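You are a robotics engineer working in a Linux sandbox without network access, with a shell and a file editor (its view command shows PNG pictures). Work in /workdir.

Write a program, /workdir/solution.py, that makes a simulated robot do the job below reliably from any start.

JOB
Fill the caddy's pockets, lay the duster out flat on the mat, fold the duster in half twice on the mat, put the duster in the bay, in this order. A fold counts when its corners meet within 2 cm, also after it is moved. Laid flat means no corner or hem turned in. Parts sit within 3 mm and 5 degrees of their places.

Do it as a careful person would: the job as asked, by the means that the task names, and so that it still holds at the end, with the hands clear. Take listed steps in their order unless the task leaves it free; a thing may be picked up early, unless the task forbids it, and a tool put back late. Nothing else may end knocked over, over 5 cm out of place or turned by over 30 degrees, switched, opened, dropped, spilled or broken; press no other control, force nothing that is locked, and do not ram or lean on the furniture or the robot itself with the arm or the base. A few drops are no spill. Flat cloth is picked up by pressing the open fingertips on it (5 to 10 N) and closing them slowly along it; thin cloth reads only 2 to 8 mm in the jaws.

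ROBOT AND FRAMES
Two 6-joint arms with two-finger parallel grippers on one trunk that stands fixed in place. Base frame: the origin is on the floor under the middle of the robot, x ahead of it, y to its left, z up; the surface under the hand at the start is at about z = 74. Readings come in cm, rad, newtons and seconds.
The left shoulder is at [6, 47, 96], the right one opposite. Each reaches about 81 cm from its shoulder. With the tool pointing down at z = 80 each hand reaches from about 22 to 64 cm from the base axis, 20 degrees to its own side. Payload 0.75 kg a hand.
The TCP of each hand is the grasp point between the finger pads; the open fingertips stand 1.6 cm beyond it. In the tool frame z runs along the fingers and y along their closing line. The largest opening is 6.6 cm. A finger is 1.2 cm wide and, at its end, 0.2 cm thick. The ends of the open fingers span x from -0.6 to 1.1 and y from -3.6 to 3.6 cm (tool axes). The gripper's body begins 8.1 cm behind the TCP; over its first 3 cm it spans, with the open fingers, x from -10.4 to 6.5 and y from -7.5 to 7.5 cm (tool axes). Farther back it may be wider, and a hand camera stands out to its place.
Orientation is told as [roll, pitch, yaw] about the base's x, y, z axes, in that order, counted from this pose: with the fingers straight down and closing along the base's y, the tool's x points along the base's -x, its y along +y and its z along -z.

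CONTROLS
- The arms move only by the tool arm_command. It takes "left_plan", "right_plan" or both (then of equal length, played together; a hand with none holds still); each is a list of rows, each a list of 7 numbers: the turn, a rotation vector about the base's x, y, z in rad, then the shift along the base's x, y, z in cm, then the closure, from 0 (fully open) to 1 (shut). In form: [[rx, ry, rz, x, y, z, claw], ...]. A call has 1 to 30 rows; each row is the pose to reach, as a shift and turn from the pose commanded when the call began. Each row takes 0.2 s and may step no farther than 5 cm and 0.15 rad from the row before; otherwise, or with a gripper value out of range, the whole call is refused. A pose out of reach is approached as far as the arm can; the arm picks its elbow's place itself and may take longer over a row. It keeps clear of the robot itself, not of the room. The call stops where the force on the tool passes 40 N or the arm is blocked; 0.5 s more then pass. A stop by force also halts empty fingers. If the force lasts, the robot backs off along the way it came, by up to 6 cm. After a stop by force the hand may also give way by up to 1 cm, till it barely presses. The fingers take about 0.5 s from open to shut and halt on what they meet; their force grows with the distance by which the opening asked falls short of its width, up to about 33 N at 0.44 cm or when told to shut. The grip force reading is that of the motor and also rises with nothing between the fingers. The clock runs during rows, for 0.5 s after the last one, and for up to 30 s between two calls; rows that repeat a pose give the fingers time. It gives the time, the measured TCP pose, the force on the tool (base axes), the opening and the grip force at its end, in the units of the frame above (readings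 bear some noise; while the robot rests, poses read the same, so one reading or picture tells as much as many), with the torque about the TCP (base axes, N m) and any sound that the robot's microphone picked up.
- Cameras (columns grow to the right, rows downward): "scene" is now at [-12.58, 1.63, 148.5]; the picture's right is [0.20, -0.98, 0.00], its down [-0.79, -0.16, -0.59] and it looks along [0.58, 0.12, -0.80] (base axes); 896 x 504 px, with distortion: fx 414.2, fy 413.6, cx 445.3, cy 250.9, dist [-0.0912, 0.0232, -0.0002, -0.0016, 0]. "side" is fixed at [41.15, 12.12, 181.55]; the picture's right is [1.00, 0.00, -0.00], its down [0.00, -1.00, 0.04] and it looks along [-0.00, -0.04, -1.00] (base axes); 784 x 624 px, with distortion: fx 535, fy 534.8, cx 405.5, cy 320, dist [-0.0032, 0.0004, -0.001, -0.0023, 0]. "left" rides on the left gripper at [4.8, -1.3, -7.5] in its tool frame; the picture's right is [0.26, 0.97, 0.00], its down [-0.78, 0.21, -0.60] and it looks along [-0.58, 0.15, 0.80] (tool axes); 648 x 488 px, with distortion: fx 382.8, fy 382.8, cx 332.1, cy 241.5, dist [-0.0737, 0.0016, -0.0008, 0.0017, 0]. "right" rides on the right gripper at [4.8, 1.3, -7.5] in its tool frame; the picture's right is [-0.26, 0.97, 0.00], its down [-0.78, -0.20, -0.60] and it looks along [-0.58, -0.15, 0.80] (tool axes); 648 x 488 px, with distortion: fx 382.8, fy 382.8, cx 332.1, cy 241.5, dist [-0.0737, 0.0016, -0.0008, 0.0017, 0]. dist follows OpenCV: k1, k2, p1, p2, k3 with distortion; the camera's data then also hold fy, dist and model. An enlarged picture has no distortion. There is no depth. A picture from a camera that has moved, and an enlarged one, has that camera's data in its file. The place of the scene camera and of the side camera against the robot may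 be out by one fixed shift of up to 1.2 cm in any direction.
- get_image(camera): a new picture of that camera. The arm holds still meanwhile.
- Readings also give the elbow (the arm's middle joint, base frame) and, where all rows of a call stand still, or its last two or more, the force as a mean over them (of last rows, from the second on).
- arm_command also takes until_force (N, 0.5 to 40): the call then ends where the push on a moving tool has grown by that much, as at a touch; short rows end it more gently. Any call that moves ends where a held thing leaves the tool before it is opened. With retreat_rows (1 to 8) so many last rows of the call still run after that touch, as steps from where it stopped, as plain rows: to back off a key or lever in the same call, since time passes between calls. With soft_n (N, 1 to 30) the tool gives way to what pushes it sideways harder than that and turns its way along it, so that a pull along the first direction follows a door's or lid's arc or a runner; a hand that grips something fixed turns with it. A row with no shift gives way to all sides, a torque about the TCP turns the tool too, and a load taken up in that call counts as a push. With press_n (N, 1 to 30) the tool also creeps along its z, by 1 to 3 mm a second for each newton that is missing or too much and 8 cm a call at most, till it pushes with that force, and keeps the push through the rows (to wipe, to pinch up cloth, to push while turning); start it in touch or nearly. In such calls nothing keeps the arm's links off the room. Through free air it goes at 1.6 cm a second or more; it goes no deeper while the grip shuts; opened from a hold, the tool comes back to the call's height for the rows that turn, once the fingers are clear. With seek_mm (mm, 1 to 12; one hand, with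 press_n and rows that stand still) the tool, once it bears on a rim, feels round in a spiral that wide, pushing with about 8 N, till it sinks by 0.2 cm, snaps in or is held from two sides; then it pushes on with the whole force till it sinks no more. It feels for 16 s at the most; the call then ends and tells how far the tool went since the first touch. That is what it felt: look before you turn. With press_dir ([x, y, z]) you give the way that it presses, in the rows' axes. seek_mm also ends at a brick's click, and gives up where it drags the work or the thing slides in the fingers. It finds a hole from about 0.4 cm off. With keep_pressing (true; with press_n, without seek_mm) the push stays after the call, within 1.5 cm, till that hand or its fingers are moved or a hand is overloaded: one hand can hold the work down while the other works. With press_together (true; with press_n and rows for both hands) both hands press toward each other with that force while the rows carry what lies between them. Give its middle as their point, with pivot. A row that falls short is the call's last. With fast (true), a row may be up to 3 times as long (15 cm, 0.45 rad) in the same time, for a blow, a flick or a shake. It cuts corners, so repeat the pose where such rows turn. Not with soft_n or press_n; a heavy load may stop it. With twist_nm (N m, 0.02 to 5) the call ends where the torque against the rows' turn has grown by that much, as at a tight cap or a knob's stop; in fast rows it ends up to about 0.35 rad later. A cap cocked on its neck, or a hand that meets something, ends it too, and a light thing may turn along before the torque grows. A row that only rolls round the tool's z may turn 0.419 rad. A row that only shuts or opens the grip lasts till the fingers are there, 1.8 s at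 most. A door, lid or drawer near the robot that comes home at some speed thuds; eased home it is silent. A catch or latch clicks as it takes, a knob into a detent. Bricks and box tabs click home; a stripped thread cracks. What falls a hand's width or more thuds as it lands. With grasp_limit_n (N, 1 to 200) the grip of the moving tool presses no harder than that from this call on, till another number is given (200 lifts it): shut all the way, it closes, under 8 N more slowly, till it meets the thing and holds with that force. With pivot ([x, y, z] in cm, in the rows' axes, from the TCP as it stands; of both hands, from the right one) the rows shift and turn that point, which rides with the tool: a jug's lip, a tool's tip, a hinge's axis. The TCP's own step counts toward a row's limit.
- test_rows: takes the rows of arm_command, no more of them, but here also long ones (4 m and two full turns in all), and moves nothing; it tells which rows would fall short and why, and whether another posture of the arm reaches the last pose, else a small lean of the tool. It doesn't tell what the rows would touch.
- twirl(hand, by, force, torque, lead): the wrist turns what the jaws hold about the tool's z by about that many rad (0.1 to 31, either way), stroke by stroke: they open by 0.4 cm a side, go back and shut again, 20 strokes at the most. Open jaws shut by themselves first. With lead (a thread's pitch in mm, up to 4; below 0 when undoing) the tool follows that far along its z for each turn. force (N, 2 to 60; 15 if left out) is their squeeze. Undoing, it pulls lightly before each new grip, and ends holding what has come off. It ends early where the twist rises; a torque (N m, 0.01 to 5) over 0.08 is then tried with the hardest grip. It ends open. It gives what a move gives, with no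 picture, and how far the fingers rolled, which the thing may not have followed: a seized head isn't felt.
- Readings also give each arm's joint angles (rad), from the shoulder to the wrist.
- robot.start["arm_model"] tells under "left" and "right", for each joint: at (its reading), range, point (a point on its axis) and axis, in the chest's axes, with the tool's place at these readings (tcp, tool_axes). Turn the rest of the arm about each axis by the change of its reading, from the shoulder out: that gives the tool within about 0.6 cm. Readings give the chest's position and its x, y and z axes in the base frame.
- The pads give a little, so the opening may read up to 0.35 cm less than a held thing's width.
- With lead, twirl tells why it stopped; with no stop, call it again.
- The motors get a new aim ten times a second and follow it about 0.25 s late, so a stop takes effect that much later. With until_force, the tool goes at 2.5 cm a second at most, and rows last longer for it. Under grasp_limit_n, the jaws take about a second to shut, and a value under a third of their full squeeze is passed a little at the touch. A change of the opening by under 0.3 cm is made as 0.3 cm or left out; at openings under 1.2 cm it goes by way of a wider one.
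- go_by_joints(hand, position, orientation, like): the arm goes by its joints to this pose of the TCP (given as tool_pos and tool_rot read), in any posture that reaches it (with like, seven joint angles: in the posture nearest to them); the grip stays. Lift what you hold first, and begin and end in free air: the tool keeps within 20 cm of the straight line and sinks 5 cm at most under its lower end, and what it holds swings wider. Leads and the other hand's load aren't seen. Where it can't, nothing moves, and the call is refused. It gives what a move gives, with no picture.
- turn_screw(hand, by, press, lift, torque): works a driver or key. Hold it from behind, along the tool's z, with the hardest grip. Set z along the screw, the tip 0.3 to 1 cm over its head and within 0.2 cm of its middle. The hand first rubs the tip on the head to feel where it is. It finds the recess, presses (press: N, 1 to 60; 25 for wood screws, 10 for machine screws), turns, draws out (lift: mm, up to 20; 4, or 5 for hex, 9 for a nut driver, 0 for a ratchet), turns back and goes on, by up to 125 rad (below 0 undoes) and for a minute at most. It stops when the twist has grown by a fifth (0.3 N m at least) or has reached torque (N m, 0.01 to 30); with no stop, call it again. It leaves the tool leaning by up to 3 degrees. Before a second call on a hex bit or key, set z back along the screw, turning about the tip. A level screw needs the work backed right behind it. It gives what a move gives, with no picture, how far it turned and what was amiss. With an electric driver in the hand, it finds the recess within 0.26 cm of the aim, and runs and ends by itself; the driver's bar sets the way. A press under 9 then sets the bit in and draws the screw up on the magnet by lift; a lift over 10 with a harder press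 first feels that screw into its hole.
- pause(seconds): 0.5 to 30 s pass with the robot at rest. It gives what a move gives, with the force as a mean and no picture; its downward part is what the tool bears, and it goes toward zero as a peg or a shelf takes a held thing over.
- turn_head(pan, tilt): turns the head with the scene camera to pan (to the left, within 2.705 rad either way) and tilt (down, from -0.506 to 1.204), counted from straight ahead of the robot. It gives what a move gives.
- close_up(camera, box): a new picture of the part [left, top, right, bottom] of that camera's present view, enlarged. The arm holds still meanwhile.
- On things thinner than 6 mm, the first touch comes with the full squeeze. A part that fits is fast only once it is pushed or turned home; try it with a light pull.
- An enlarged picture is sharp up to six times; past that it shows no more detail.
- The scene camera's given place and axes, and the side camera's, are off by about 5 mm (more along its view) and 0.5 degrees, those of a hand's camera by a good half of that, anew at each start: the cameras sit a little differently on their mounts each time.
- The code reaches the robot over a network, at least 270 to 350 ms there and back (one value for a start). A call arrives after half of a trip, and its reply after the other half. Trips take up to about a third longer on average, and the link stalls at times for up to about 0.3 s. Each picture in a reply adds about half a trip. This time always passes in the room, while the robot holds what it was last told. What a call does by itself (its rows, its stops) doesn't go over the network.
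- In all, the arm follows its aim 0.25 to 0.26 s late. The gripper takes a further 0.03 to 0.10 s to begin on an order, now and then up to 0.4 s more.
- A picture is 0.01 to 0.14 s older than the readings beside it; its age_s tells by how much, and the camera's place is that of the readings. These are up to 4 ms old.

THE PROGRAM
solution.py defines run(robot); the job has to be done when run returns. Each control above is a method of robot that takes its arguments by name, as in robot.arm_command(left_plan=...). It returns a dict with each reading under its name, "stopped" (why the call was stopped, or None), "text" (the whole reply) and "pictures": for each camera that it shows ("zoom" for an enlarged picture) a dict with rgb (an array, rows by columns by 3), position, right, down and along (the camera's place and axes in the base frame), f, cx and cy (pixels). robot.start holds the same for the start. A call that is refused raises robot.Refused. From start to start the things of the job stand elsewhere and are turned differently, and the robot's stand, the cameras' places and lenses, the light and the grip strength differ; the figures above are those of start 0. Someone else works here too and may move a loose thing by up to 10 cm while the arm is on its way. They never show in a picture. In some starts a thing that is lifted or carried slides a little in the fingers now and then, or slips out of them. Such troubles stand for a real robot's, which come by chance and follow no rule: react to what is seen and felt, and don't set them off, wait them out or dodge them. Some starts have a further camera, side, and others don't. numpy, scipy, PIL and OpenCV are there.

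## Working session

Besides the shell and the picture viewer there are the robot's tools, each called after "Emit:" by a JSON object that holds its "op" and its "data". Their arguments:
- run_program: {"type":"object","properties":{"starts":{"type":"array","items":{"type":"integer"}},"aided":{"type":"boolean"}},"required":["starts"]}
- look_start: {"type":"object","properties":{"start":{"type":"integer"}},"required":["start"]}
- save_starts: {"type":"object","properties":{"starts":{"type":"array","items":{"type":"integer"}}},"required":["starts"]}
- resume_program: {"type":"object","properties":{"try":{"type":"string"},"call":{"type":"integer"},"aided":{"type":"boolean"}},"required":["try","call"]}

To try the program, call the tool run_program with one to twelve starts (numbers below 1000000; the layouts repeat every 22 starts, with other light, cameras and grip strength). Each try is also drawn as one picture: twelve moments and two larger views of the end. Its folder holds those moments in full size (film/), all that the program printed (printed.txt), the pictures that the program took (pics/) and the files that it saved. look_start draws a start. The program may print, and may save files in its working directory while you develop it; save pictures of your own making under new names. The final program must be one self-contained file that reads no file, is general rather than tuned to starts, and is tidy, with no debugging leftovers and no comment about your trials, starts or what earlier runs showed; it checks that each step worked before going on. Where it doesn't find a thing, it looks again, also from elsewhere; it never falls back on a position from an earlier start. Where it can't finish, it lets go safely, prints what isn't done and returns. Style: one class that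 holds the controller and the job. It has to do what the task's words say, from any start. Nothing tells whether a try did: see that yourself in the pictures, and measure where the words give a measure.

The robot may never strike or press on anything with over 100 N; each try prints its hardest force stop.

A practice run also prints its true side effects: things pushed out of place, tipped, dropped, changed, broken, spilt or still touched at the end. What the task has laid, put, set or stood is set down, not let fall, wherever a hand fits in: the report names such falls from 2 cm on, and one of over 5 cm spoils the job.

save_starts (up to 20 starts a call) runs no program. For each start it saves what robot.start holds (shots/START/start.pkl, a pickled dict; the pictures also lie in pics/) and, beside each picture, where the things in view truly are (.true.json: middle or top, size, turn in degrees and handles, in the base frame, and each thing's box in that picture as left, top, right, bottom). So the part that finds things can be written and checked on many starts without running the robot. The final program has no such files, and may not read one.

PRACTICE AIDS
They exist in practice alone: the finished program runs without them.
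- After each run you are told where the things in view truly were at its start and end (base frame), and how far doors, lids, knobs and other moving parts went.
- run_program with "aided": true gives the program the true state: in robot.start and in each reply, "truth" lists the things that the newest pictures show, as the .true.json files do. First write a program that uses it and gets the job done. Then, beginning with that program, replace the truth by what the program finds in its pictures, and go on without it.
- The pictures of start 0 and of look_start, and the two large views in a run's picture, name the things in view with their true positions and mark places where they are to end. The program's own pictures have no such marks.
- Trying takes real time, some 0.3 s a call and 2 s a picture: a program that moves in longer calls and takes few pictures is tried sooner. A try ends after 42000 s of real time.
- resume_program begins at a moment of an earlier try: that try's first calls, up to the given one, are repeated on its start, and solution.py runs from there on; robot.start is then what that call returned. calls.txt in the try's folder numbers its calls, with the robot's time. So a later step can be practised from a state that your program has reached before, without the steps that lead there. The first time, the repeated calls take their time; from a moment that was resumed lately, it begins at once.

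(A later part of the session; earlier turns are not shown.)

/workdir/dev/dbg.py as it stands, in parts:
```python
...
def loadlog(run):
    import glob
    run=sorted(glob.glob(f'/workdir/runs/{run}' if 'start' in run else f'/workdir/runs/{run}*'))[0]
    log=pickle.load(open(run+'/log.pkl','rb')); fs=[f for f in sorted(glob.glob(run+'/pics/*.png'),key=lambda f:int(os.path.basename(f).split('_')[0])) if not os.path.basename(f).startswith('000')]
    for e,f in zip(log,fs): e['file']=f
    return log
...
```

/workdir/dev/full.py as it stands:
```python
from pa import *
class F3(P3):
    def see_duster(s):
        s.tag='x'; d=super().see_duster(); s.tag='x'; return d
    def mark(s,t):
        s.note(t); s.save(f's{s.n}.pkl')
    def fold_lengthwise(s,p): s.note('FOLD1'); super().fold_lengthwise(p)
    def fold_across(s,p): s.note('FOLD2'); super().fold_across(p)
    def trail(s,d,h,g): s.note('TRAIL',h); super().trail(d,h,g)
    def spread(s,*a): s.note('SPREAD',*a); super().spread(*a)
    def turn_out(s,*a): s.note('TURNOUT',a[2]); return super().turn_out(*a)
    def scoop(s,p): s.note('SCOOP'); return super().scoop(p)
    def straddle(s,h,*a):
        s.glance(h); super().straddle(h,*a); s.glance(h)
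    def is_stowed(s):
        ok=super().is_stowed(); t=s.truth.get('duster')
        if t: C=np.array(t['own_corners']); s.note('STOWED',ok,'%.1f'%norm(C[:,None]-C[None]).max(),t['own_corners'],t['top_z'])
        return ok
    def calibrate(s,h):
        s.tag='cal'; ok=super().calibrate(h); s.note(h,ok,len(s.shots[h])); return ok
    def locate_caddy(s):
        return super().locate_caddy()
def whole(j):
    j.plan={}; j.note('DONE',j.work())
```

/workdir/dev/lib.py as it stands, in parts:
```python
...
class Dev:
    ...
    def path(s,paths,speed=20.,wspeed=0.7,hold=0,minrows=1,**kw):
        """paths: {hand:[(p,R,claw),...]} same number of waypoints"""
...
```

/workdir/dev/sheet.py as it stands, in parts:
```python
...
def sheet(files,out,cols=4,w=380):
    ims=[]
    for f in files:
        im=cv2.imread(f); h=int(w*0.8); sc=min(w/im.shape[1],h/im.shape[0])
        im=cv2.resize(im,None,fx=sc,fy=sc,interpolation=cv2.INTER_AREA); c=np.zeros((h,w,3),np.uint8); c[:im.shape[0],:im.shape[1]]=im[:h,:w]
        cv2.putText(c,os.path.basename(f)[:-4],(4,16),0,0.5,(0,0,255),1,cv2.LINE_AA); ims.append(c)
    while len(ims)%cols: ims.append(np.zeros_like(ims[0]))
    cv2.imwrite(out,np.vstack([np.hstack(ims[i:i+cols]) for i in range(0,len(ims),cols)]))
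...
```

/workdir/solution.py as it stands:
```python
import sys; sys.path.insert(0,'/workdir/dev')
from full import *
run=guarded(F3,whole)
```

View /workdir/v/s1.png

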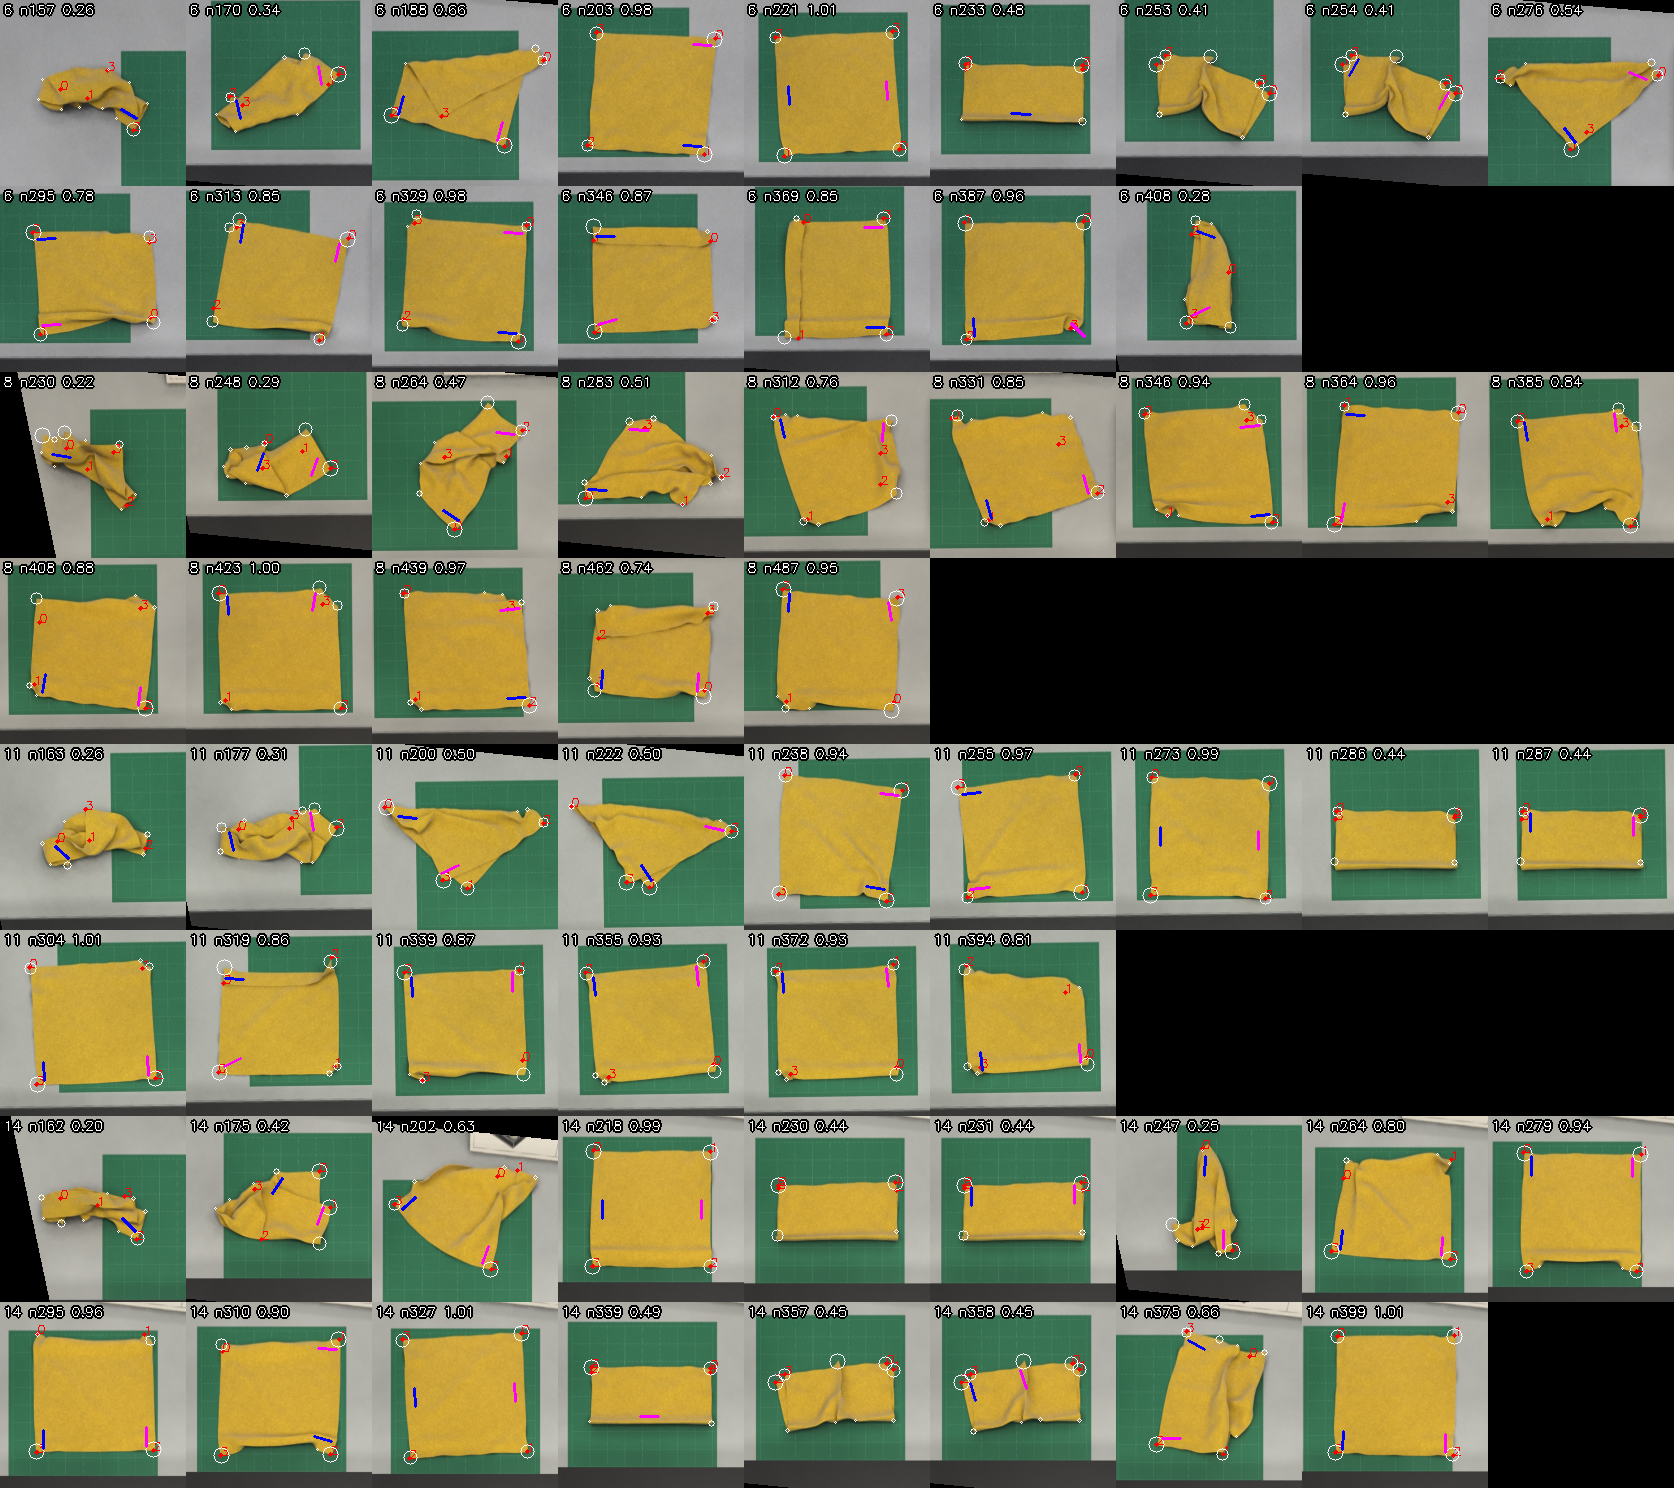

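View /workdir/v/s.png

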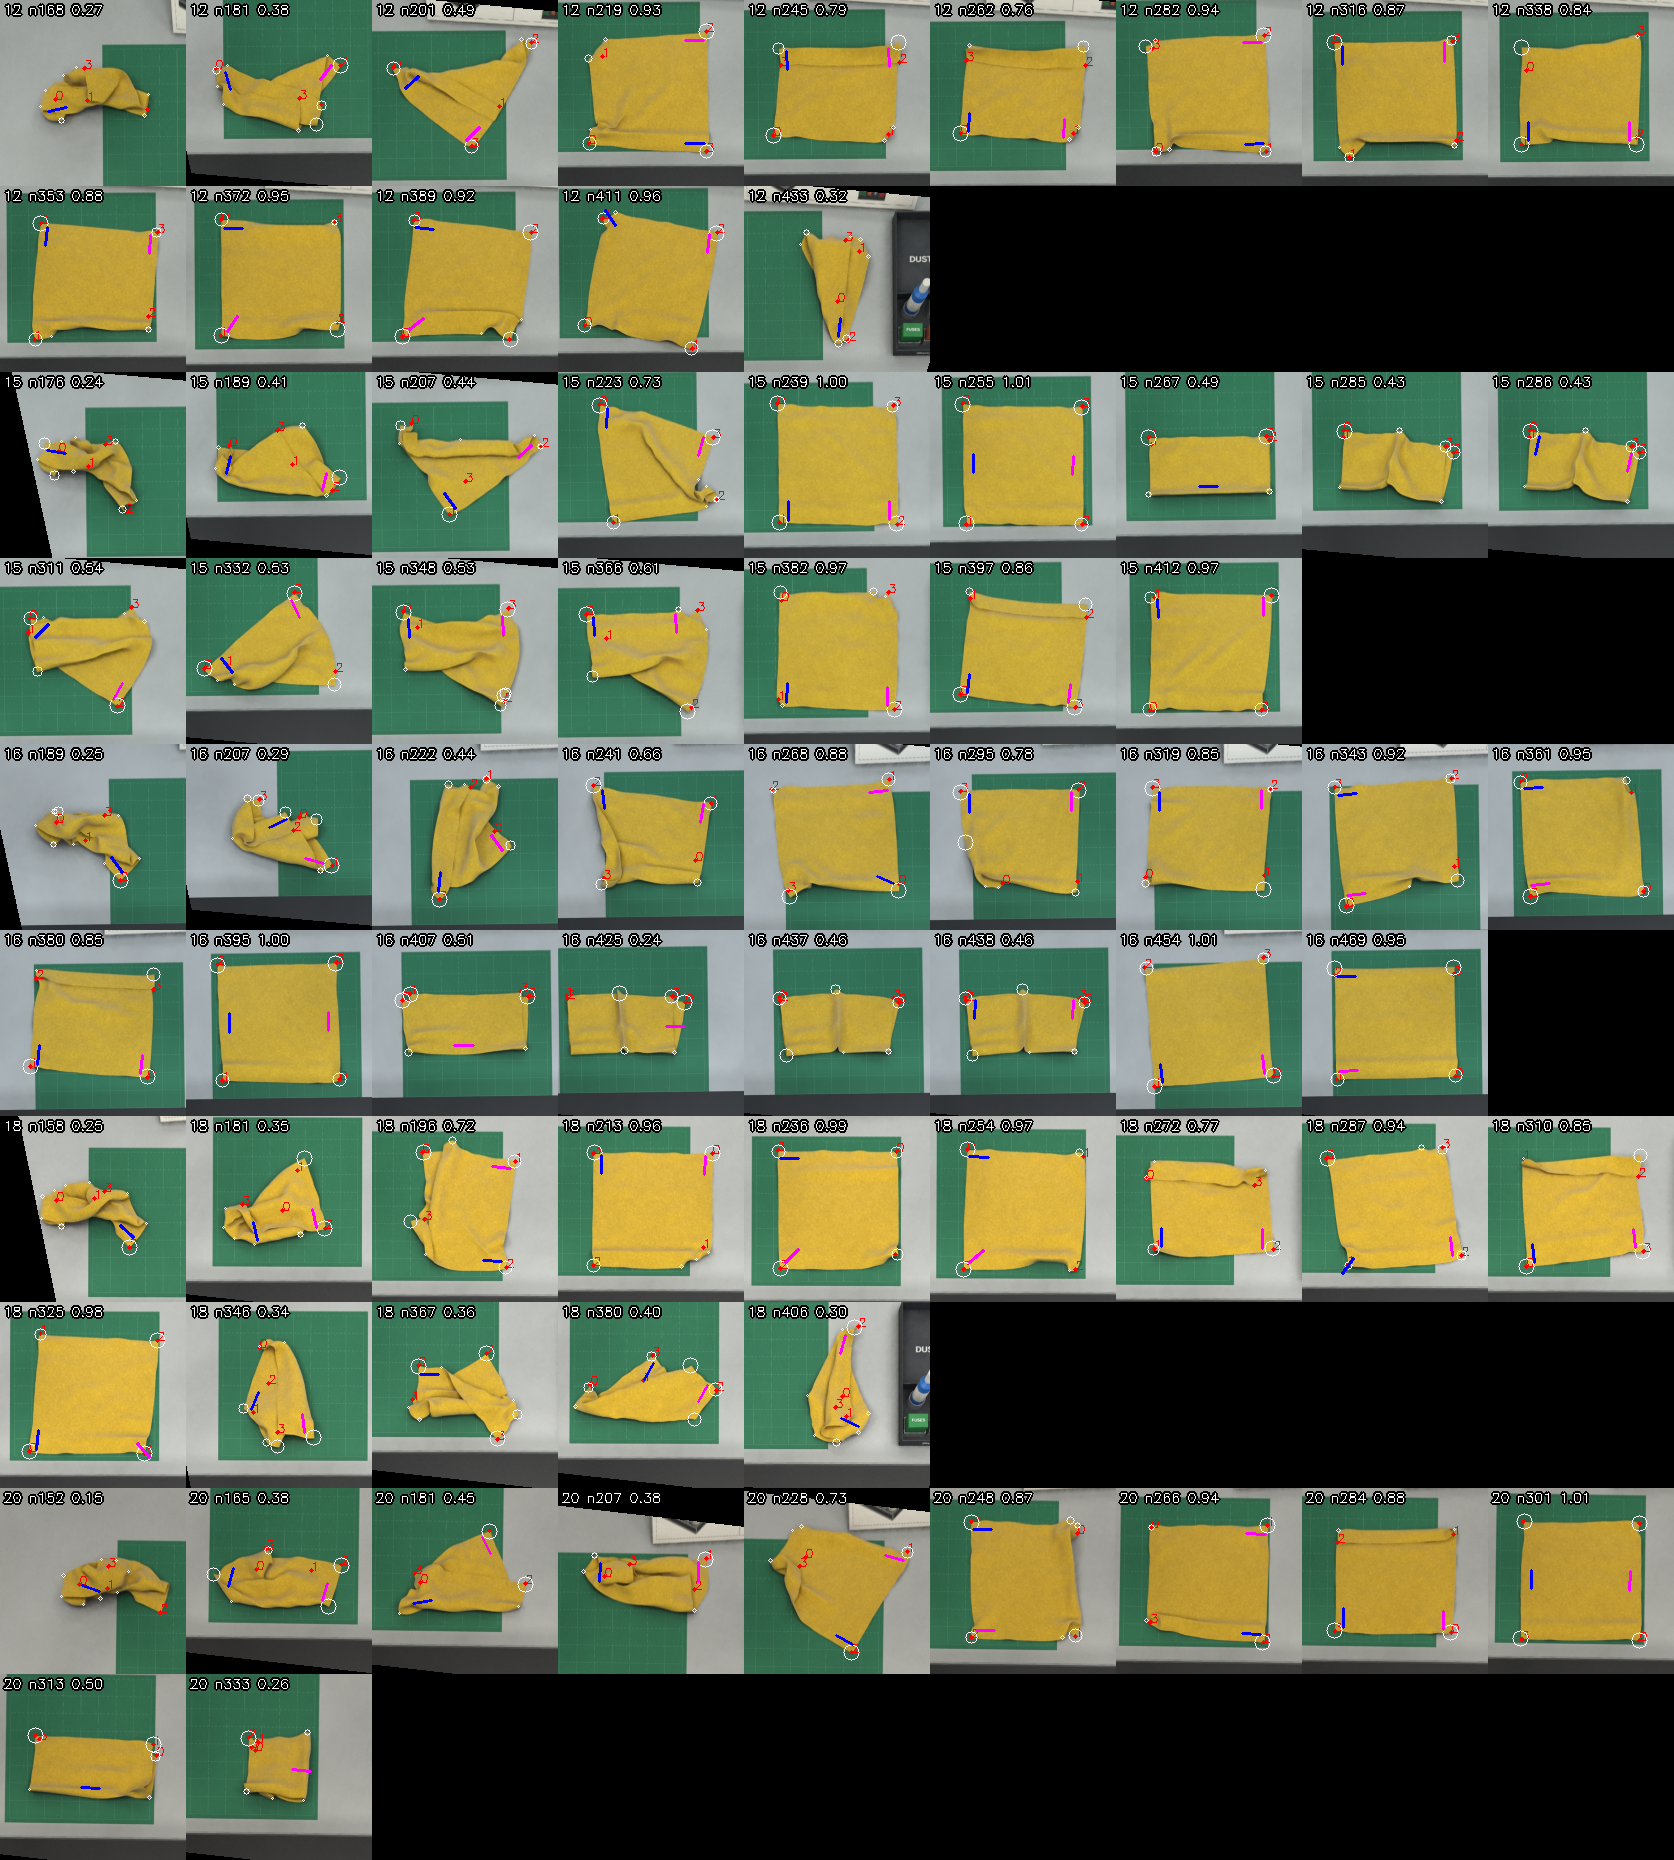

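```bash
cd /workdir; for k in 4 6 14 15 16 20; do echo == $k; grep -B1 -A9 "FOLD2" runs/044_start$k/log.txt | cut -c1-200 | awk '{print} /LOOK/{c++; if(c==2) exit}'; done; grep -h -B1 STOPPED runs/044*/log.txt | cut -c1-260
```

```text
== 4
[335|p72|t775|r3178] LOOK 0.50 at [-9.35 -3.18] [14.54 29.9 ] -5 [1.11 0.2  0.32 0.36] 1.13 true 0.52 top 1.8 [29.3, 0.7, 29.4, 0.9, 29.8, 29.0]
[335|p72|t775|r3178] FOLD2
[338|p72|t783|r3199]   at l e=[-0.15  0.1  -0.09] lean=-1 F=2.0
[340|p72|t790|r3262]   up l [34.91 12.06 75.58] o=0.4 g=33.2
[345|p73|t798|r3301]   at l e=[ 0.17 -0.22  0.29] lean=-1 F=1.1
[348|p73|t810|r3373]   up l [40.54 11.58 76.08] o=0.3 g=33.1
[349|p74|t810|r3377]   down l [40.54 11.58 76.08] o=0.3
[353|p75|t818|r3411] LOOK 0.21 at [-10.83  -7.57] [14.66 12.44] -10 [2.85 1.87 0.4  0.3 ] 2.86 true 0.39 top 4.7 [23.0, 1.6, 24.5, 0.8, 24.5, 23.0]
== 6
[233|p60|t523|r1882] LOOK 0.48 at [-3.58 -2.01] [13.91 29.75] -1 [0.57 0.33 0.16 0.6 ] 0.49 true 0.51 top 1.9 [29.1, 1.2, 28.8, 0.8, 29.0, 28.9]
[233|p60|t523|r1882] FOLD2
[236|p60|t531|r1903]   at l e=[0.05 0.03 0.22] lean=-1 F=1.8
[241|p60|t569|r2208]   up l [36.13  7.89 75.25] o=0.43 g=5.3
[246|p61|t577|r2241]   at l e=[ 0.11 -0.32  0.22] lean=-1 F=1.1
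[248|p61|t592|r2321]   up l [41.24  7.14 75.69] o=0.19 g=30.0
[249|p62|t592|r2326]   down l [41.24  7.14 75.69] o=0.19
[253|p63|t601|r2355] LOOK 0.41 at [-6.77 -2.51] [13.72 26.7 ] -23 [2.07 4.51 1.38 1.24] 4.49 true 0.43 top 3.7 [28.9, 3.1, 24.4, 3.5, 27.5, 26.0]
== 14
[339|p65|t803|r3506] LOOK 0.49 at [ 0.15 -2.26] [14.09 29.75] 0 [0.35 0.37 0.04 0.63] 0.49 true 0.51 top 1.9 [1.0, 29.4, 1.1, 29.5, 29.4, 29.5]
[339|p65|t803|r3506] FOLD2
[342|p65|t812|r3535]   at r e=[ 0.04  0.02 -0.07] lean=-1 F=1.3
[344|p65|t819|r3610]   up r [36.04  1.31 74.41] o=0.17 g=33.1
[349|p66|t828|r3658]   at r e=[0.09 0.18 0.14] lean=6 F=1.3
[351|p66|t834|r3703]   up r [41.15  1.62 75.38] o=0.21 g=18.6
[352|p67|t834|r3707]   down r [41.15  1.62 75.38] o=0.21
[357|p68|t845|r3750] LOOK 0.45 at [-1.65 -1.59] [13.95 28.1 ] 7 [2.01 1.04 1.14 1.08] 1.70 true 0.48 top 3.5 [2.3, 29.6, 3.0, 25.4, 28.0, 27.1]
== 15
[267|p61|t567|r2140] LOOK 0.49 at [-5.03 -2.35] [14.08 29.79] 1 [0.04 0.32 0.15 0.7 ] 0.53 true 0.5 top 2.0 [1.3, 29.3, 1.3, 29.1, 29.7, 28.7]
[267|p61|t567|r2140] FOLD2
[270|p61|t575|r2167]   at l e=[-0.06  0.01  0.05] lean=-1 F=5.1
[272|p61|t581|r2217]   up l [36.11  7.48 75.88] o=0.28 g=21.9
[277|p62|t589|r2257]   at l e=[ 0.16 -0.13  0.32] lean=-1 F=1.6
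[280|p62|t601|r2330]   up l [41.39  7.4  75.91] o=0.32 g=21.8
[281|p63|t601|r2334]   down l [41.39  7.4  75.91] o=0.32
[285|p64|t609|r2375] LOOK 0.43 at [-7.89 -2.19] [13.96 26.62] -9 [0.65 0.59 0.7  1.3 ] 2.29 true 0.45 top 3.6 [1.4, 27.5, 2.4, 25.2, 27.4, 25.4]
== 16
[407|p72|t916|r4118] LOOK 0.51 at [0.35 2.77] [14.49 30.63] 1 [1.31 1.16 0.88 0.97] 1.38 true 0.53 top 2.0 [29.0, 3.1, 29.3, 2.4, 30.9, 27.2]
[407|p72|t916|r4118] FOLD2
[410|p72|t924|r4137]   at r e=[-0.06 -0.04 -0.05] lean=-1 F=1.5
[412|p72|t930|r4196]   up r [34.82 -3.08 74.96] o=0.27 g=32.7
[417|p73|t938|r4256]   at r e=[0.02 0.31 0.13] lean=-1 F=1.1
[419|p73|t943|r4299]   up r [40.11 -2.99 75.38] o=0.21 g=32.8
[420|p74|t943|r4303]   down r [40.11 -2.99 75.38] o=0.21
[425|p75|t952|r4344] LOOK 0.24 at [-0.81 -4.6 ] [14.03 14.63] -2 [0.84 0.87 1.36 1.63] 1.08 true 0.48 top 3.3 [29.3, 1.7, 25.9, 3.6, 28.8, 26.3]
== 20
[313|p63|t733|r3267] LOOK 0.50 at [-4.72 -3.32] [14.23 29.99] -3 [0.4  0.87 0.8  0.94] 0.81 true 0.51 top 4.0 [2.8, 29.3, 1.2, 29.3, 30.3, 28.3]
[313|p63|t733|r3267] FOLD2
[316|p63|t742|r3296]   at l e=[-0.22  0.24 -0.19] lean=-1 F=1.7
[318|p63|t753|r3395]   up l [34.16  7.34 74.86] o=0.25 g=23.9
[323|p64|t762|r3439]   at l e=[ 0.08 -0.12  0.11] lean=-1 F=1.8
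[325|p64|t772|r3495]   up l [39.93  6.65 75.88] o=0.38 g=23.6
[333|p66|t788|r3619] LOOK 0.26 at [-5.95 -8.46] [15.26 14.97] -4 [1.04 1.37 0.6  1.35] 1.56 true 0.27 top 3.7 [2.0, 2.5, 2.3, 1.1, 3.3, 2.0]
[306|p70|t710|r2735]   at l e=[0.06 0.05 0.02] lean=16 F=2.7 r e=[0.09 0.15 0.  ] lean=19 F=2.5
[307|p70|t714|r2770]    STOPPED stopped in row 10 (left hand): the held thing left the tool; the commanded pose is now the measured one
--
[290|p67|t656|r2989]   at l e=[ 0.14 -0.13  0.04] lean=16 F=1.6 r e=[-0.11  0.12  0.12] lean=16 F=2.3
[291|p67|t665|r3083]    STOPPED stopped in row 10 (left hand): the held thing left the tool; the commanded pose is now the measured one
--
[288|p67|t620|r2393]   at l e=[-0.16  0.42  3.79] lean=33 F=2.5 r e=[-0.02 -0.27  1.02] lean=-5 F=1.8
[290|p67|t626|r2415]    STOPPED stopped in row 3 (right hand): the held thing left the tool; the commanded pose is now the measured one
--
[295|p67|t633|r2431]   at l e=[-0.01  0.2   0.05] lean=33 F=1.2 r e=[-0.03 -0.01  0.11] lean=-5 F=1.7
[296|p67|t637|r2452]    STOPPED stopped in row 10 (left hand): the held thing left the tool; the commanded pose is now the measured one
--
[236|p58|t541|r1932] SPREAD 1.0 False
[238|p58|t546|r1962]    STOPPED stopped in row 2 (right hand): the held thing left the tool; the commanded pose is now the measured one
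--
[429|p76|t960|r4362]   at r e=[-0.08  0.06  0.02] lean=-1 F=1.2
[432|p76|t967|r4403]    STOPPED stopped in row 3 (right hand): the held thing left the tool; the commanded pose is now the measured one
--
[349|p69|t796|r3372]   at l e=[ 0.19 -0.14  0.14] lean=40 F=2.7 r e=[0.1  0.08 0.09] lean=40 F=2.5
[350|p69|t809|r3496]    STOPPED stopped in row 10 (left hand): the held thing left the tool; the commanded pose is now the measured one
--
[390|p71|t909|r4187] SPREAD 1.0 False
[397|p71|t920|r4280]    STOPPED stopped in row 2 (left hand): the held thing left the tool; the commanded pose is now the measured one
--
[202|p58|t448|r1448]   at l e=[-0.07  0.11 -0.07] lean=16 F=4.0 r e=[-0.01  0.05  0.05] lean=16 F=1.6
[204|p58|t455|r1517]    STOPPED stopped in row 3 (left hand): the held thing left the tool; the commanded pose is now the measured one
--
[381|p67|t926|r4299]   at l e=[-0.06 -0.06 -0.02] lean=16 F=3.3 r e=[0.11 0.03 0.1 ] lean=16 F=0.8
[382|p67|t939|r4397]    STOPPED stopped in row 10 (right hand): the held thing left the tool; the commanded pose is now the measured one
--
[279|p65|t662|r2707]   at l e=[ 0.06 -0.14  0.14] lean=30 F=2.1 r e=[ 0.06 -0.02  0.  ] lean=13 F=1.5
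[280|p65|t666|r2739]    STOPPED stopped in row 10 (right hand): the held thing left the tool; the commanded pose is now the measured one
--
[165|p54|t351|r816]     miss [-0.04 -0.04  0.11] [0.46 0.09 0.59]
[166|p54|t353|r820]    STOPPED stopped in row 3 (right hand): the force on the tool passed its limit at 40 N (the readings are from after the stop); the commanded pose is now the measured one
--
[315|p77|t683|r2497]   at l e=[0.06 0.03 0.28] lean=16 F=1.7 r e=[ 0.04 -0.04  0.13] lean=16 F=4.0
[316|p77|t692|r2566]    STOPPED stopped in row 10 (right hand): the held thing left the tool; the commanded pose is now the measured one
```

```bash
cd /workdir; for r in runs/01[0-8]_*; do echo "== $r"; tail -n +3 $r/solution.py | cut -c1-220 | head -14; done 2>/dev/null | head -150
```

```text
== runs/010_start13
def edge_spots(j,C,il,ir,side=1.8,deep=2.9):
    e=unit((C[il]-C[ir])[:2]); n=across(e); cen=C.mean(0)
    n=n*np.sign(n@(cen-C[il])[:2]); a=heading(e)
    return {L:(C[il][:2]-side*e+deep*n,wrap(a+np.pi)),R_:(C[ir][:2]+side*e+deep*n,a)}
def toward_pass(j,w,x0,cy):
    Y={L:-np.pi/2,R_:np.pi/2}
    j.go({h:[(j.tip(h),9,Y[h],.3),([x0+26,cy+SIDE[h]*w/2],29,Y[h],.3)] for h in SIDE},rest=2); j.show('up',L,R_)
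    j.scene(np.vstack([box([x0+26,cy],20),box([x0+26,cy],20,33.)])); j.dus('edge')
    j.go({h:[([x0+x,cy+SIDE[h]*w/2],z,Y[h],.3) for x,z in((26,24),(14,12),(5,4),(0,1.))] for h in SIDE})
    j.unnip((L,R_),out={h:np.array([-2.3,0,0]) for h in SIDE}); j.away(L,R_)
def body(j):
    j.restore('/workdir/runs/008_start13/state74.pkl'); mat=j.mat.centre; cy=np.clip(0,mat[1]-3,mat[1]+3); x0=mat[0]-10
    C=j.dus(); S=edge_spots(j,C,2,1); j.nip(S,least=.3); w=norm(S[L][0]-S[R_][0])+.8
    toward_pass(j,w,x0,cy); C=j.look('flip'); j.save()
== runs/011_start13
def body(j):
    j.restore('/workdir/runs/008_start13/state74.pkl')
    h=R_; gap=4.5; k=0
    j.carry({h:[([45,-10],12,1.5,.3)]})
    for deep in (2.9,1.8,0.8):
      for mode in ('unload','small','redo','unload2'):
        C=j.to_table(j.truth['duster']['own_corners'])
        e=unit((C[2]-C[1])[:2]); n=across(e); k+=1
        xy=C[1][:2]+e*(2.+(k*3.7)%11)+deep*n; yaw=heading(e)
        p,R=j.tp(h,xy,0.15,yaw,.3); press=.6
        j.travel({h:[(p+4*UP,R,gap),(p+1.2*UP,R)]},rest=1)
        j.touch({h:(p,R)},press)
        F=j.state[h+'_wrist_force']; t=j.state['t']; g0=j.goal(h)[0]; mid=''
        if mode=='unload': j.travel({h:[(None,None,g) for g in (3.5,2.5,1.4)]+[(g0+1.0*UP,None),(None,None),(None,None,0.)]},rest=1)
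== runs/012_start13
def body(j):
    j.restore('/workdir/runs/008_start13/state74.pkl'); j.resync(); mat=j.mat.centre; cy=np.clip(0,mat[1]-3,mat[1]+3); x0=mat[0]-10
    j.away(L,R_); C=j.look('start'); j.save()
    S=edge_spots(j,C,3,0); j.nip(S,least=.3); w=norm(S[L][0]-S[R_][0])+.8
    toward_pass(j,w,x0,cy); C=j.look('flat'); j.save()
    ml,mr=(C[2]+C[3])[:2]/2,(C[0]+C[1])[:2]/2; e=unit(ml-mr); a=heading(e)
    j.nip({L:(ml-2.2*e,wrap(a+np.pi)),R_:(mr+2.2*e,a)},least=.3); w=norm(ml-mr)-4.4+.6; cx=(ml+mr)[0]/2
    j.go({h:[([cx+x,cy+SIDE[h]*w/2],z,YY[h],.3) for x,z in ((0,5),(0,11),(3,14.5))] for h in SIDE},speed=10,rest=1); j.look('tent')
    j.go({h:[([cx+x,cy+SIDE[h]*w/2],z,YY[h],.3) for x,z in((-2,12),(-7,7.5),(-11,3),(-13,1))] for h in SIDE},speed=10); j.look('laid')
    j.travel({h:[(j.goal(h)[0],None,2.),(j.goal(h)[0]+[-3,0,.5],None,3.),(j.goal(h)[0]+[-4,0,7.],None,3.)] for h in SIDE},speed=8)
    j.away(L,R_); C=j.look('fold1'); j.top(mat); j.save()
    ml,mr=(C[2]+C[3])[:2]/2,(C[0]+C[1])[:2]/2; e=unit(ml-mr); n=across(e); c=(ml+mr)/2+7*n; a=heading(-n); h=R_
    j.nip({h:(c,a)},gap=5.5,press=.8)
    j.go({h:[(c+y*e,z,a) for y,z in ((0,5),(0,11),(3,14.5))]},speed=10,rest=1); j.look('tent2')
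== runs/013_start13
def body(j):
    j.restore('/workdir/runs/012_start13/state102.pkl'); j.resync(); C=j.dus(); j.note(C)
    yl=C[3][1]; yr=C[1][1]
    trial(j,R_,[35,yr+1.6],0.,gap=4.5,roll=.07,slide=(0,2.2),tag='R edge slide')
    trial(j,L,[34,yl-1.8],0.,gap=4.5,roll=-.07,tag='L edge still')
    j.away(L,R_); C=j.look('a'); yl=max(C[3][1],C[2][1]); yr=min(C[1][1],C[0][1])
    trial(j,R_,[35,-8],0.,gap=6.5,press=2.,step=.5,tag='R mid hard')
    trial(j,R_,[35,-8],0.,gap=6.5,press=.2,step=.35,tag='R mid light')
    trial(j,R_,[29,-8],0.,gap=6.5,press=.6,tag='R crease')
    j.away(L,R_); C=j.look('b')
run=guarded(Cl2,body)
== runs/014_start13
def body(j):
    j.restore('/workdir/runs/012_start13/state102.pkl'); j.resync(); C=j.dus(); h=R_; mat=j.mat.centre
    ml,mr=(C[2]+C[3])[:2]/2,(C[0]+C[1])[:2]/2; e=unit(ml-mr); n=across(e); c=(ml+mr)/2+7*n; a=heading(-n); j.note('c',c,a)
    j.note(soft(j,{h:(c,a)})); 
    j.go({h:[(c+y*e,z,a) for y,z in ((0,5),(0,11),(3,15.5))]},speed=10,rest=1); j.look('tent2'); j.show('up',h)
    j.go({h:[(c+y*e,z,a) for y,z in((-1,12),(-6,7.5),(-10,3.5),(-12,1.2))]},speed=10); j.look('laid2'); e3=np.r_[e,0]
    j.travel({h:[(j.goal(h)[0],None,2.5),(j.goal(h)[0]-3*e3+.5*UP,None,3.5),(j.goal(h)[0]-4*e3+7*UP,None)]},speed=8)
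    j.away(h); C=j.look('fold2'); j.top(mat); j.save()
    m=C.mean(0)[:2]; edge=m+7*n-14*e; j.note('edge',edge)
    soft(j,{h:(edge+1.2*e,a)},gap=5.,roll=.1,slide=2.5*e,z=.4); j.glance(h)
    p=j.tip(h)[:2]
    j.go({h:[(p+y*e,z,a) for y,z in ((2,5),(8,12),(9,25))]},speed=10,rest=1); j.show('up',h); j.scene(np.vstack([box(p,18),box(p,18,25.)])); j.dus('hang')
    bay=mat+[6,-46.5]
    j.go({h:[(p+9*e,29,a),(bay+[0,9],29,0.)]+[(bay+[0,y],z,0.) for y,z in((9,17),(5,12.5),(-4,3.5),(-5.5,1.6))]},speed=12); j.look('bay',bay,16)
== runs/015_start13
def body(j):
    j.restore('/workdir/runs/008_start13/state74.pkl'); j.resync(); mat=j.mat.centre; cy=np.clip(0,mat[1]-3,mat[1]+3)
    j.away(L,R_); j.resync(); C=j.look('start')
    S=edge_spots(j,C,3,0); soft(j,S,gap=4.5,force=4,step=.7,least=.3); firm(j,L,R_); w=norm(S[L][0]-S[R_][0])+.8
    lay_pass(j,w,mat[0]+14,cy); C=j.look('flat'); j.save()
    fold1(j,C,cy,mat[0]-8); C=j.look('fold1'); j.save()
    ml,mr=(C[2]+C[3])[:2]/2,(C[0]+C[1])[:2]/2; e=unit(ml-mr); n=across(e); h=R_
    a=scoop(j,h,mr+7*n,e,pics=True); S=norm(ml-mr); c=(ml+mr)/2+7*n; r=S/2-2
    j.go({h:[(c-r*np.cos(t)*e,1.2+.85*r*np.sin(t),a) for t in np.linspace(0,np.pi,9)[1:]]},speed=10,rest=1); j.look('laid2'); j.show('laid',h); e3=np.r_[e,0]
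    j.travel({h:[(j.goal(h)[0],None,2.5),(j.goal(h)[0]+3*e3+.5*UP,None,3.5),(j.goal(h)[0]+4*e3+7*UP,None)]},speed=8)
    j.away(h); C=j.look('fold2'); j.top(mat); j.save()
run=guarded(Cl2,body)
== runs/016_start13
def body(j):
    j.restore('/workdir/runs/015_start13/state103.pkl'); j.resync(); C=j.dus(); h=R_; mat=j.mat.centre
    ml,mr=(C[2]+C[3])[:2]/2,(C[0]+C[1])[:2]/2; e=unit(ml-mr); n=across(e); c=(ml+mr)/2+7.2*n; a=heading(-n); j.note('c',c,a)
    feather(j,h,c,a,over=.08); j.glance(h); j.look('pinched'); firm(j,h)
    mfold2(j,h,c,e,a)
run=guarded(Cl2,body)
== runs/017_start13
def body(j):
    j.restore('/workdir/runs/015_start13/state103.pkl'); j.resync(); C=j.dus(); h=R_; mat=j.mat.centre
    ml,mr=(C[2]+C[3])[:2]/2,(C[0]+C[1])[:2]/2; e=unit(ml-mr); n=across(e); m=(ml+mr)/2; a=heading(-n)
    soft(j,{h:(m+13.0*n,a)},gap=6.5,force=4,step=.6); j.glance(h); j.look('pinched',m+7*n,17)
    j.aim[h]=(j.reading(h)[0]-1.*UP,j.aim[h][1])
    j.shift(h,4.5*UP,speed=6); j.show('lift',h); j.look('lifted',m+7*n,17); j.shift(h,-3.5*UP,speed=6)
    j.move(h,gap=2.); j.shift(h,6*UP); j.away(h); j.look('released',m+7*n,17); j.save()
    j.carry({h:[(m+8*n,6,a)]})
    straddle(j,h,m+7.3*n,a,4.5,.45); j.glance(h); j.look('zip',m+7*n,17); firm(j,h)
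    mfold2(j,h,m+7.3*n,e,a)
run=guarded(Cl2,body)
== runs/018_start13
def body(j):
    j.restore('/workdir/runs/017_start13/state132.pkl'); j.resync(); C=j.dus(); h=R_; mat=j.mat.centre
    v=j.scene(box([40.5,-13.9],14))
    # packet outline from the yellow silhouette
    m=colours(v); Y=((m.hue>35)&(m.hue<62)&(m.sat>.5)&(m.val>50)).astype(np.uint8)
    P=on_level(v,np.argwhere(Y)[::7,::-1].astype(float),.4)[:,:2].astype(np.float32)
    r=cv2.minAreaRect(P); B=cv2.boxPoints(r); j.note('rect',r,B)
    B=B[np.argsort(B[:,1])][:2]; edge=B.mean(0); inward=unit(np.array(r[0])-edge); j.note('edge',edge,inward)
    yaw=scoop(j,h,edge,inward,gap=4.5,outside=.8,roll=.11,pics=True); j.note('yaw',yaw)
    t=j.tip(h)[:2]
    j.go({h:[(t+y*inward,z,yaw) for y,z in ((1,5),(5,12),(9,17),(9,20))]},speed=10); j.show('up',h); j.look('hang',t+5*inward,20); j.save()
    bay=j.to_table(j.truth['bay']['top'])[:2]; j.note('bay',bay)
    j.go({h:[(bay+[0,20],22,0.),(bay+[0,9],20,0.)]},speed=14,rest=3); j.look('over',bay,20)
    dz=level(j,{h:(bay+[0,8],17.,0.)})[h]
```

```bash
cd /workdir; cat runs/015_start13/log.txt | cut -c1-230 | tail -22; cat dev/sheet.py; python3 - <<'E'
import sys; sys.path.insert(0,'/workdir/dev')
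from dbg import *
from sheet import sheet
import glob
fs=[]
for k,(a,b) in {4:(336,352),6:(234,252),14:(340,356),15:(268,284),16:(408,424),20:(314,332)}.items():
    fs+=[e['file'] for e in loadlog(f'044_start{k}') if a<=e['n']<=b and e['cam']!='scene']
fs+=sorted(glob.glob('/workdir/runs/015_start13/pics/*.png'),key=lambda f:int(os.path.basename(f).split('_')[0]))[-7:]
sheet(fs,'/workdir/v/s.png',4,400)
E
```

```text
[91|p2|t288|r179] duster flat [[28.5, -22.6, 74.1], [57.9, -23.2, 74.2], [58.2, 6.3, 74.1], [28.5, 6.5, 74.1]] open 1.0 top 74.7
[91|p2|t288|r179]    pair [29.4, 29.5, 29.7, 29.1, 41.4, 41.8]
[91|p2|t288|r179] saved state
[94|p2|t295|r198]   down l err [ 0.14 -0.15  0.21] [-0.14 -0.2   0.13] F [-2.1, 1.2, 2.9]
[94|p2|t295|r198]   down r err [ 0.07 -0.04 -0.02] [-0.05  0.16  0.24] F [-3.6, -1.4, 1.6]
[95|p2|t304|r271]   soft l: p=[42.87  3.53 75.98] e=[ 0.11 -0.   -1.24] F=[2.0, -1.4, 5.4] o=0.24 g=28.0 r: p=[ 43.11 -21.08  75.84] e=[ 0.05 -0.17 -0.7 ] F=[-1.0, -1.1, 6.2] o=0.26 g=12.3
[95|p2|t304|r271]   tips [42.9   3.3  74.31] [ 43.14 -20.88  74.18]
[96|p2|t305|r284]   lift l: p=[42.38  3.95 76.24] e=[-0.39  0.41 -3.17] F=[4.1, -3.6, -3.6] o=0.22 g=28.4 r: p=[ 42.49 -21.34  76.6 ] e=[-0.57 -0.43 -2.15] F=[0.9, 0.0, -2.7] o=0.26 g=12.2
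[99|p3|t309|r319] duster tent [[52.5, -23.1, 75.2], [53.1, -23.1, 75.3], [53.8, 6.1, 74.4], [52.8, 6.2, 74.3]] open 0.09 top 89.9
[99|p3|t309|r319]    pair [0.6, 29.2, 1.0, 29.3, 29.2, 29.3]
[103|p4|t324|r409] duster fold1 [[48.2, -22.0, 74.5], [48.9, -21.8, 74.7], [48.2, 7.7, 74.2], [47.8, 7.7, 74.1]] open 0.51 top 75.7
[103|p4|t324|r409]    pair [0.8, 29.5, 0.4, 29.7, 29.7, 29.5]
[103|p4|t324|r409] saved state
[110|p6|t334|r449]    STOPPED stopped in row 3 (right hand): the held thing left the tool; the commanded pose is now the measured one
[110|p6|t334|r449]   scoop F 11.3 z 0.02 at [ 40.82 -20.96] moved [0.51 2.03] o 0.58
[111|p6|t335|r464]   lift r: p=[ 41.29 -19.22  77.17] e=[-0.33 -0.16 -0.7 ] F=[2.4, 1.8, -2.6] o=0.31 g=28.1
[114|p8|t342|r532] duster laid2 [[43.6, 2.8, 77.9], [44.9, 8.0, 78.4], [48.4, 5.2, 74.3], [48.0, 5.2, 74.1]] open 0.23 top 79.2
[114|p8|t342|r532]    pair [5.4, 6.1, 0.4, 6.3, 6.5, 6.0]
[114|p8|t342|r532] laid r: p=[40.41  4.91 76.55] e=[-0.01  0.07 -0.29] F=[1.9, 2.5, 0.4] o=0.29 g=27.7
[117|p9|t347|r567] duster fold2 [[46.0, 2.0, 77.7], [45.0, 12.0, 74.1], [48.4, 5.3, 74.2], [48.1, 5.4, 74.1]] open 0.27 top 78.1
[117|p9|t347|r567]    pair [10.7, 7.5, 0.3, 5.4, 5.4, 7.3]
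[118|p10|t347|r569] saved state
import sys,glob,cv2,numpy as np,os
def sheet(files,out,cols=4,w=380):
    ims=[]
    for f in files:
        im=cv2.imread(f); h=int(w*0.8); sc=min(w/im.shape[1],h/im.shape[0])
        im=cv2.resize(im,None,fx=sc,fy=sc,interpolation=cv2.INTER_AREA); c=np.zeros((h,w,3),np.uint8); c[:im.shape[0],:im.shape[1]]=im[:h,:w]
        cv2.putText(c,os.path.basename(f)[:-4],(4,16),0,0.5,(0,0,255),1,cv2.LINE_AA); ims.append(c)
    while len(ims)%cols: ims.append(np.zeros_like(ims[0]))
    cv2.imwrite(out,np.vstack([np.hstack(ims[i:i+cols]) for i in range(0,len(ims),cols)]))
if __name__=='__main__':
    run=sorted(glob.glob(f'/workdir/runs/{sys.argv[1]}*'))[-1] if sys.argv[1]!='last' else sorted(glob.glob('/workdir/runs/*'))[-1]
    lo,hi=(int(sys.argv[2]),int(sys.argv[3])) if len(sys.argv)>3 else (1,9999)
    cols=int(sys.argv[4]) if len(sys.argv)>4 else 4
    fs=[f for f in sorted(glob.glob(run+'/pics/*.png')) if lo<=int(os.path.basename(f).split('_')[0])<=hi]
    sheet(fs,'/workdir/v/s.png',cols,1500//cols); print(run,len(fs))
```

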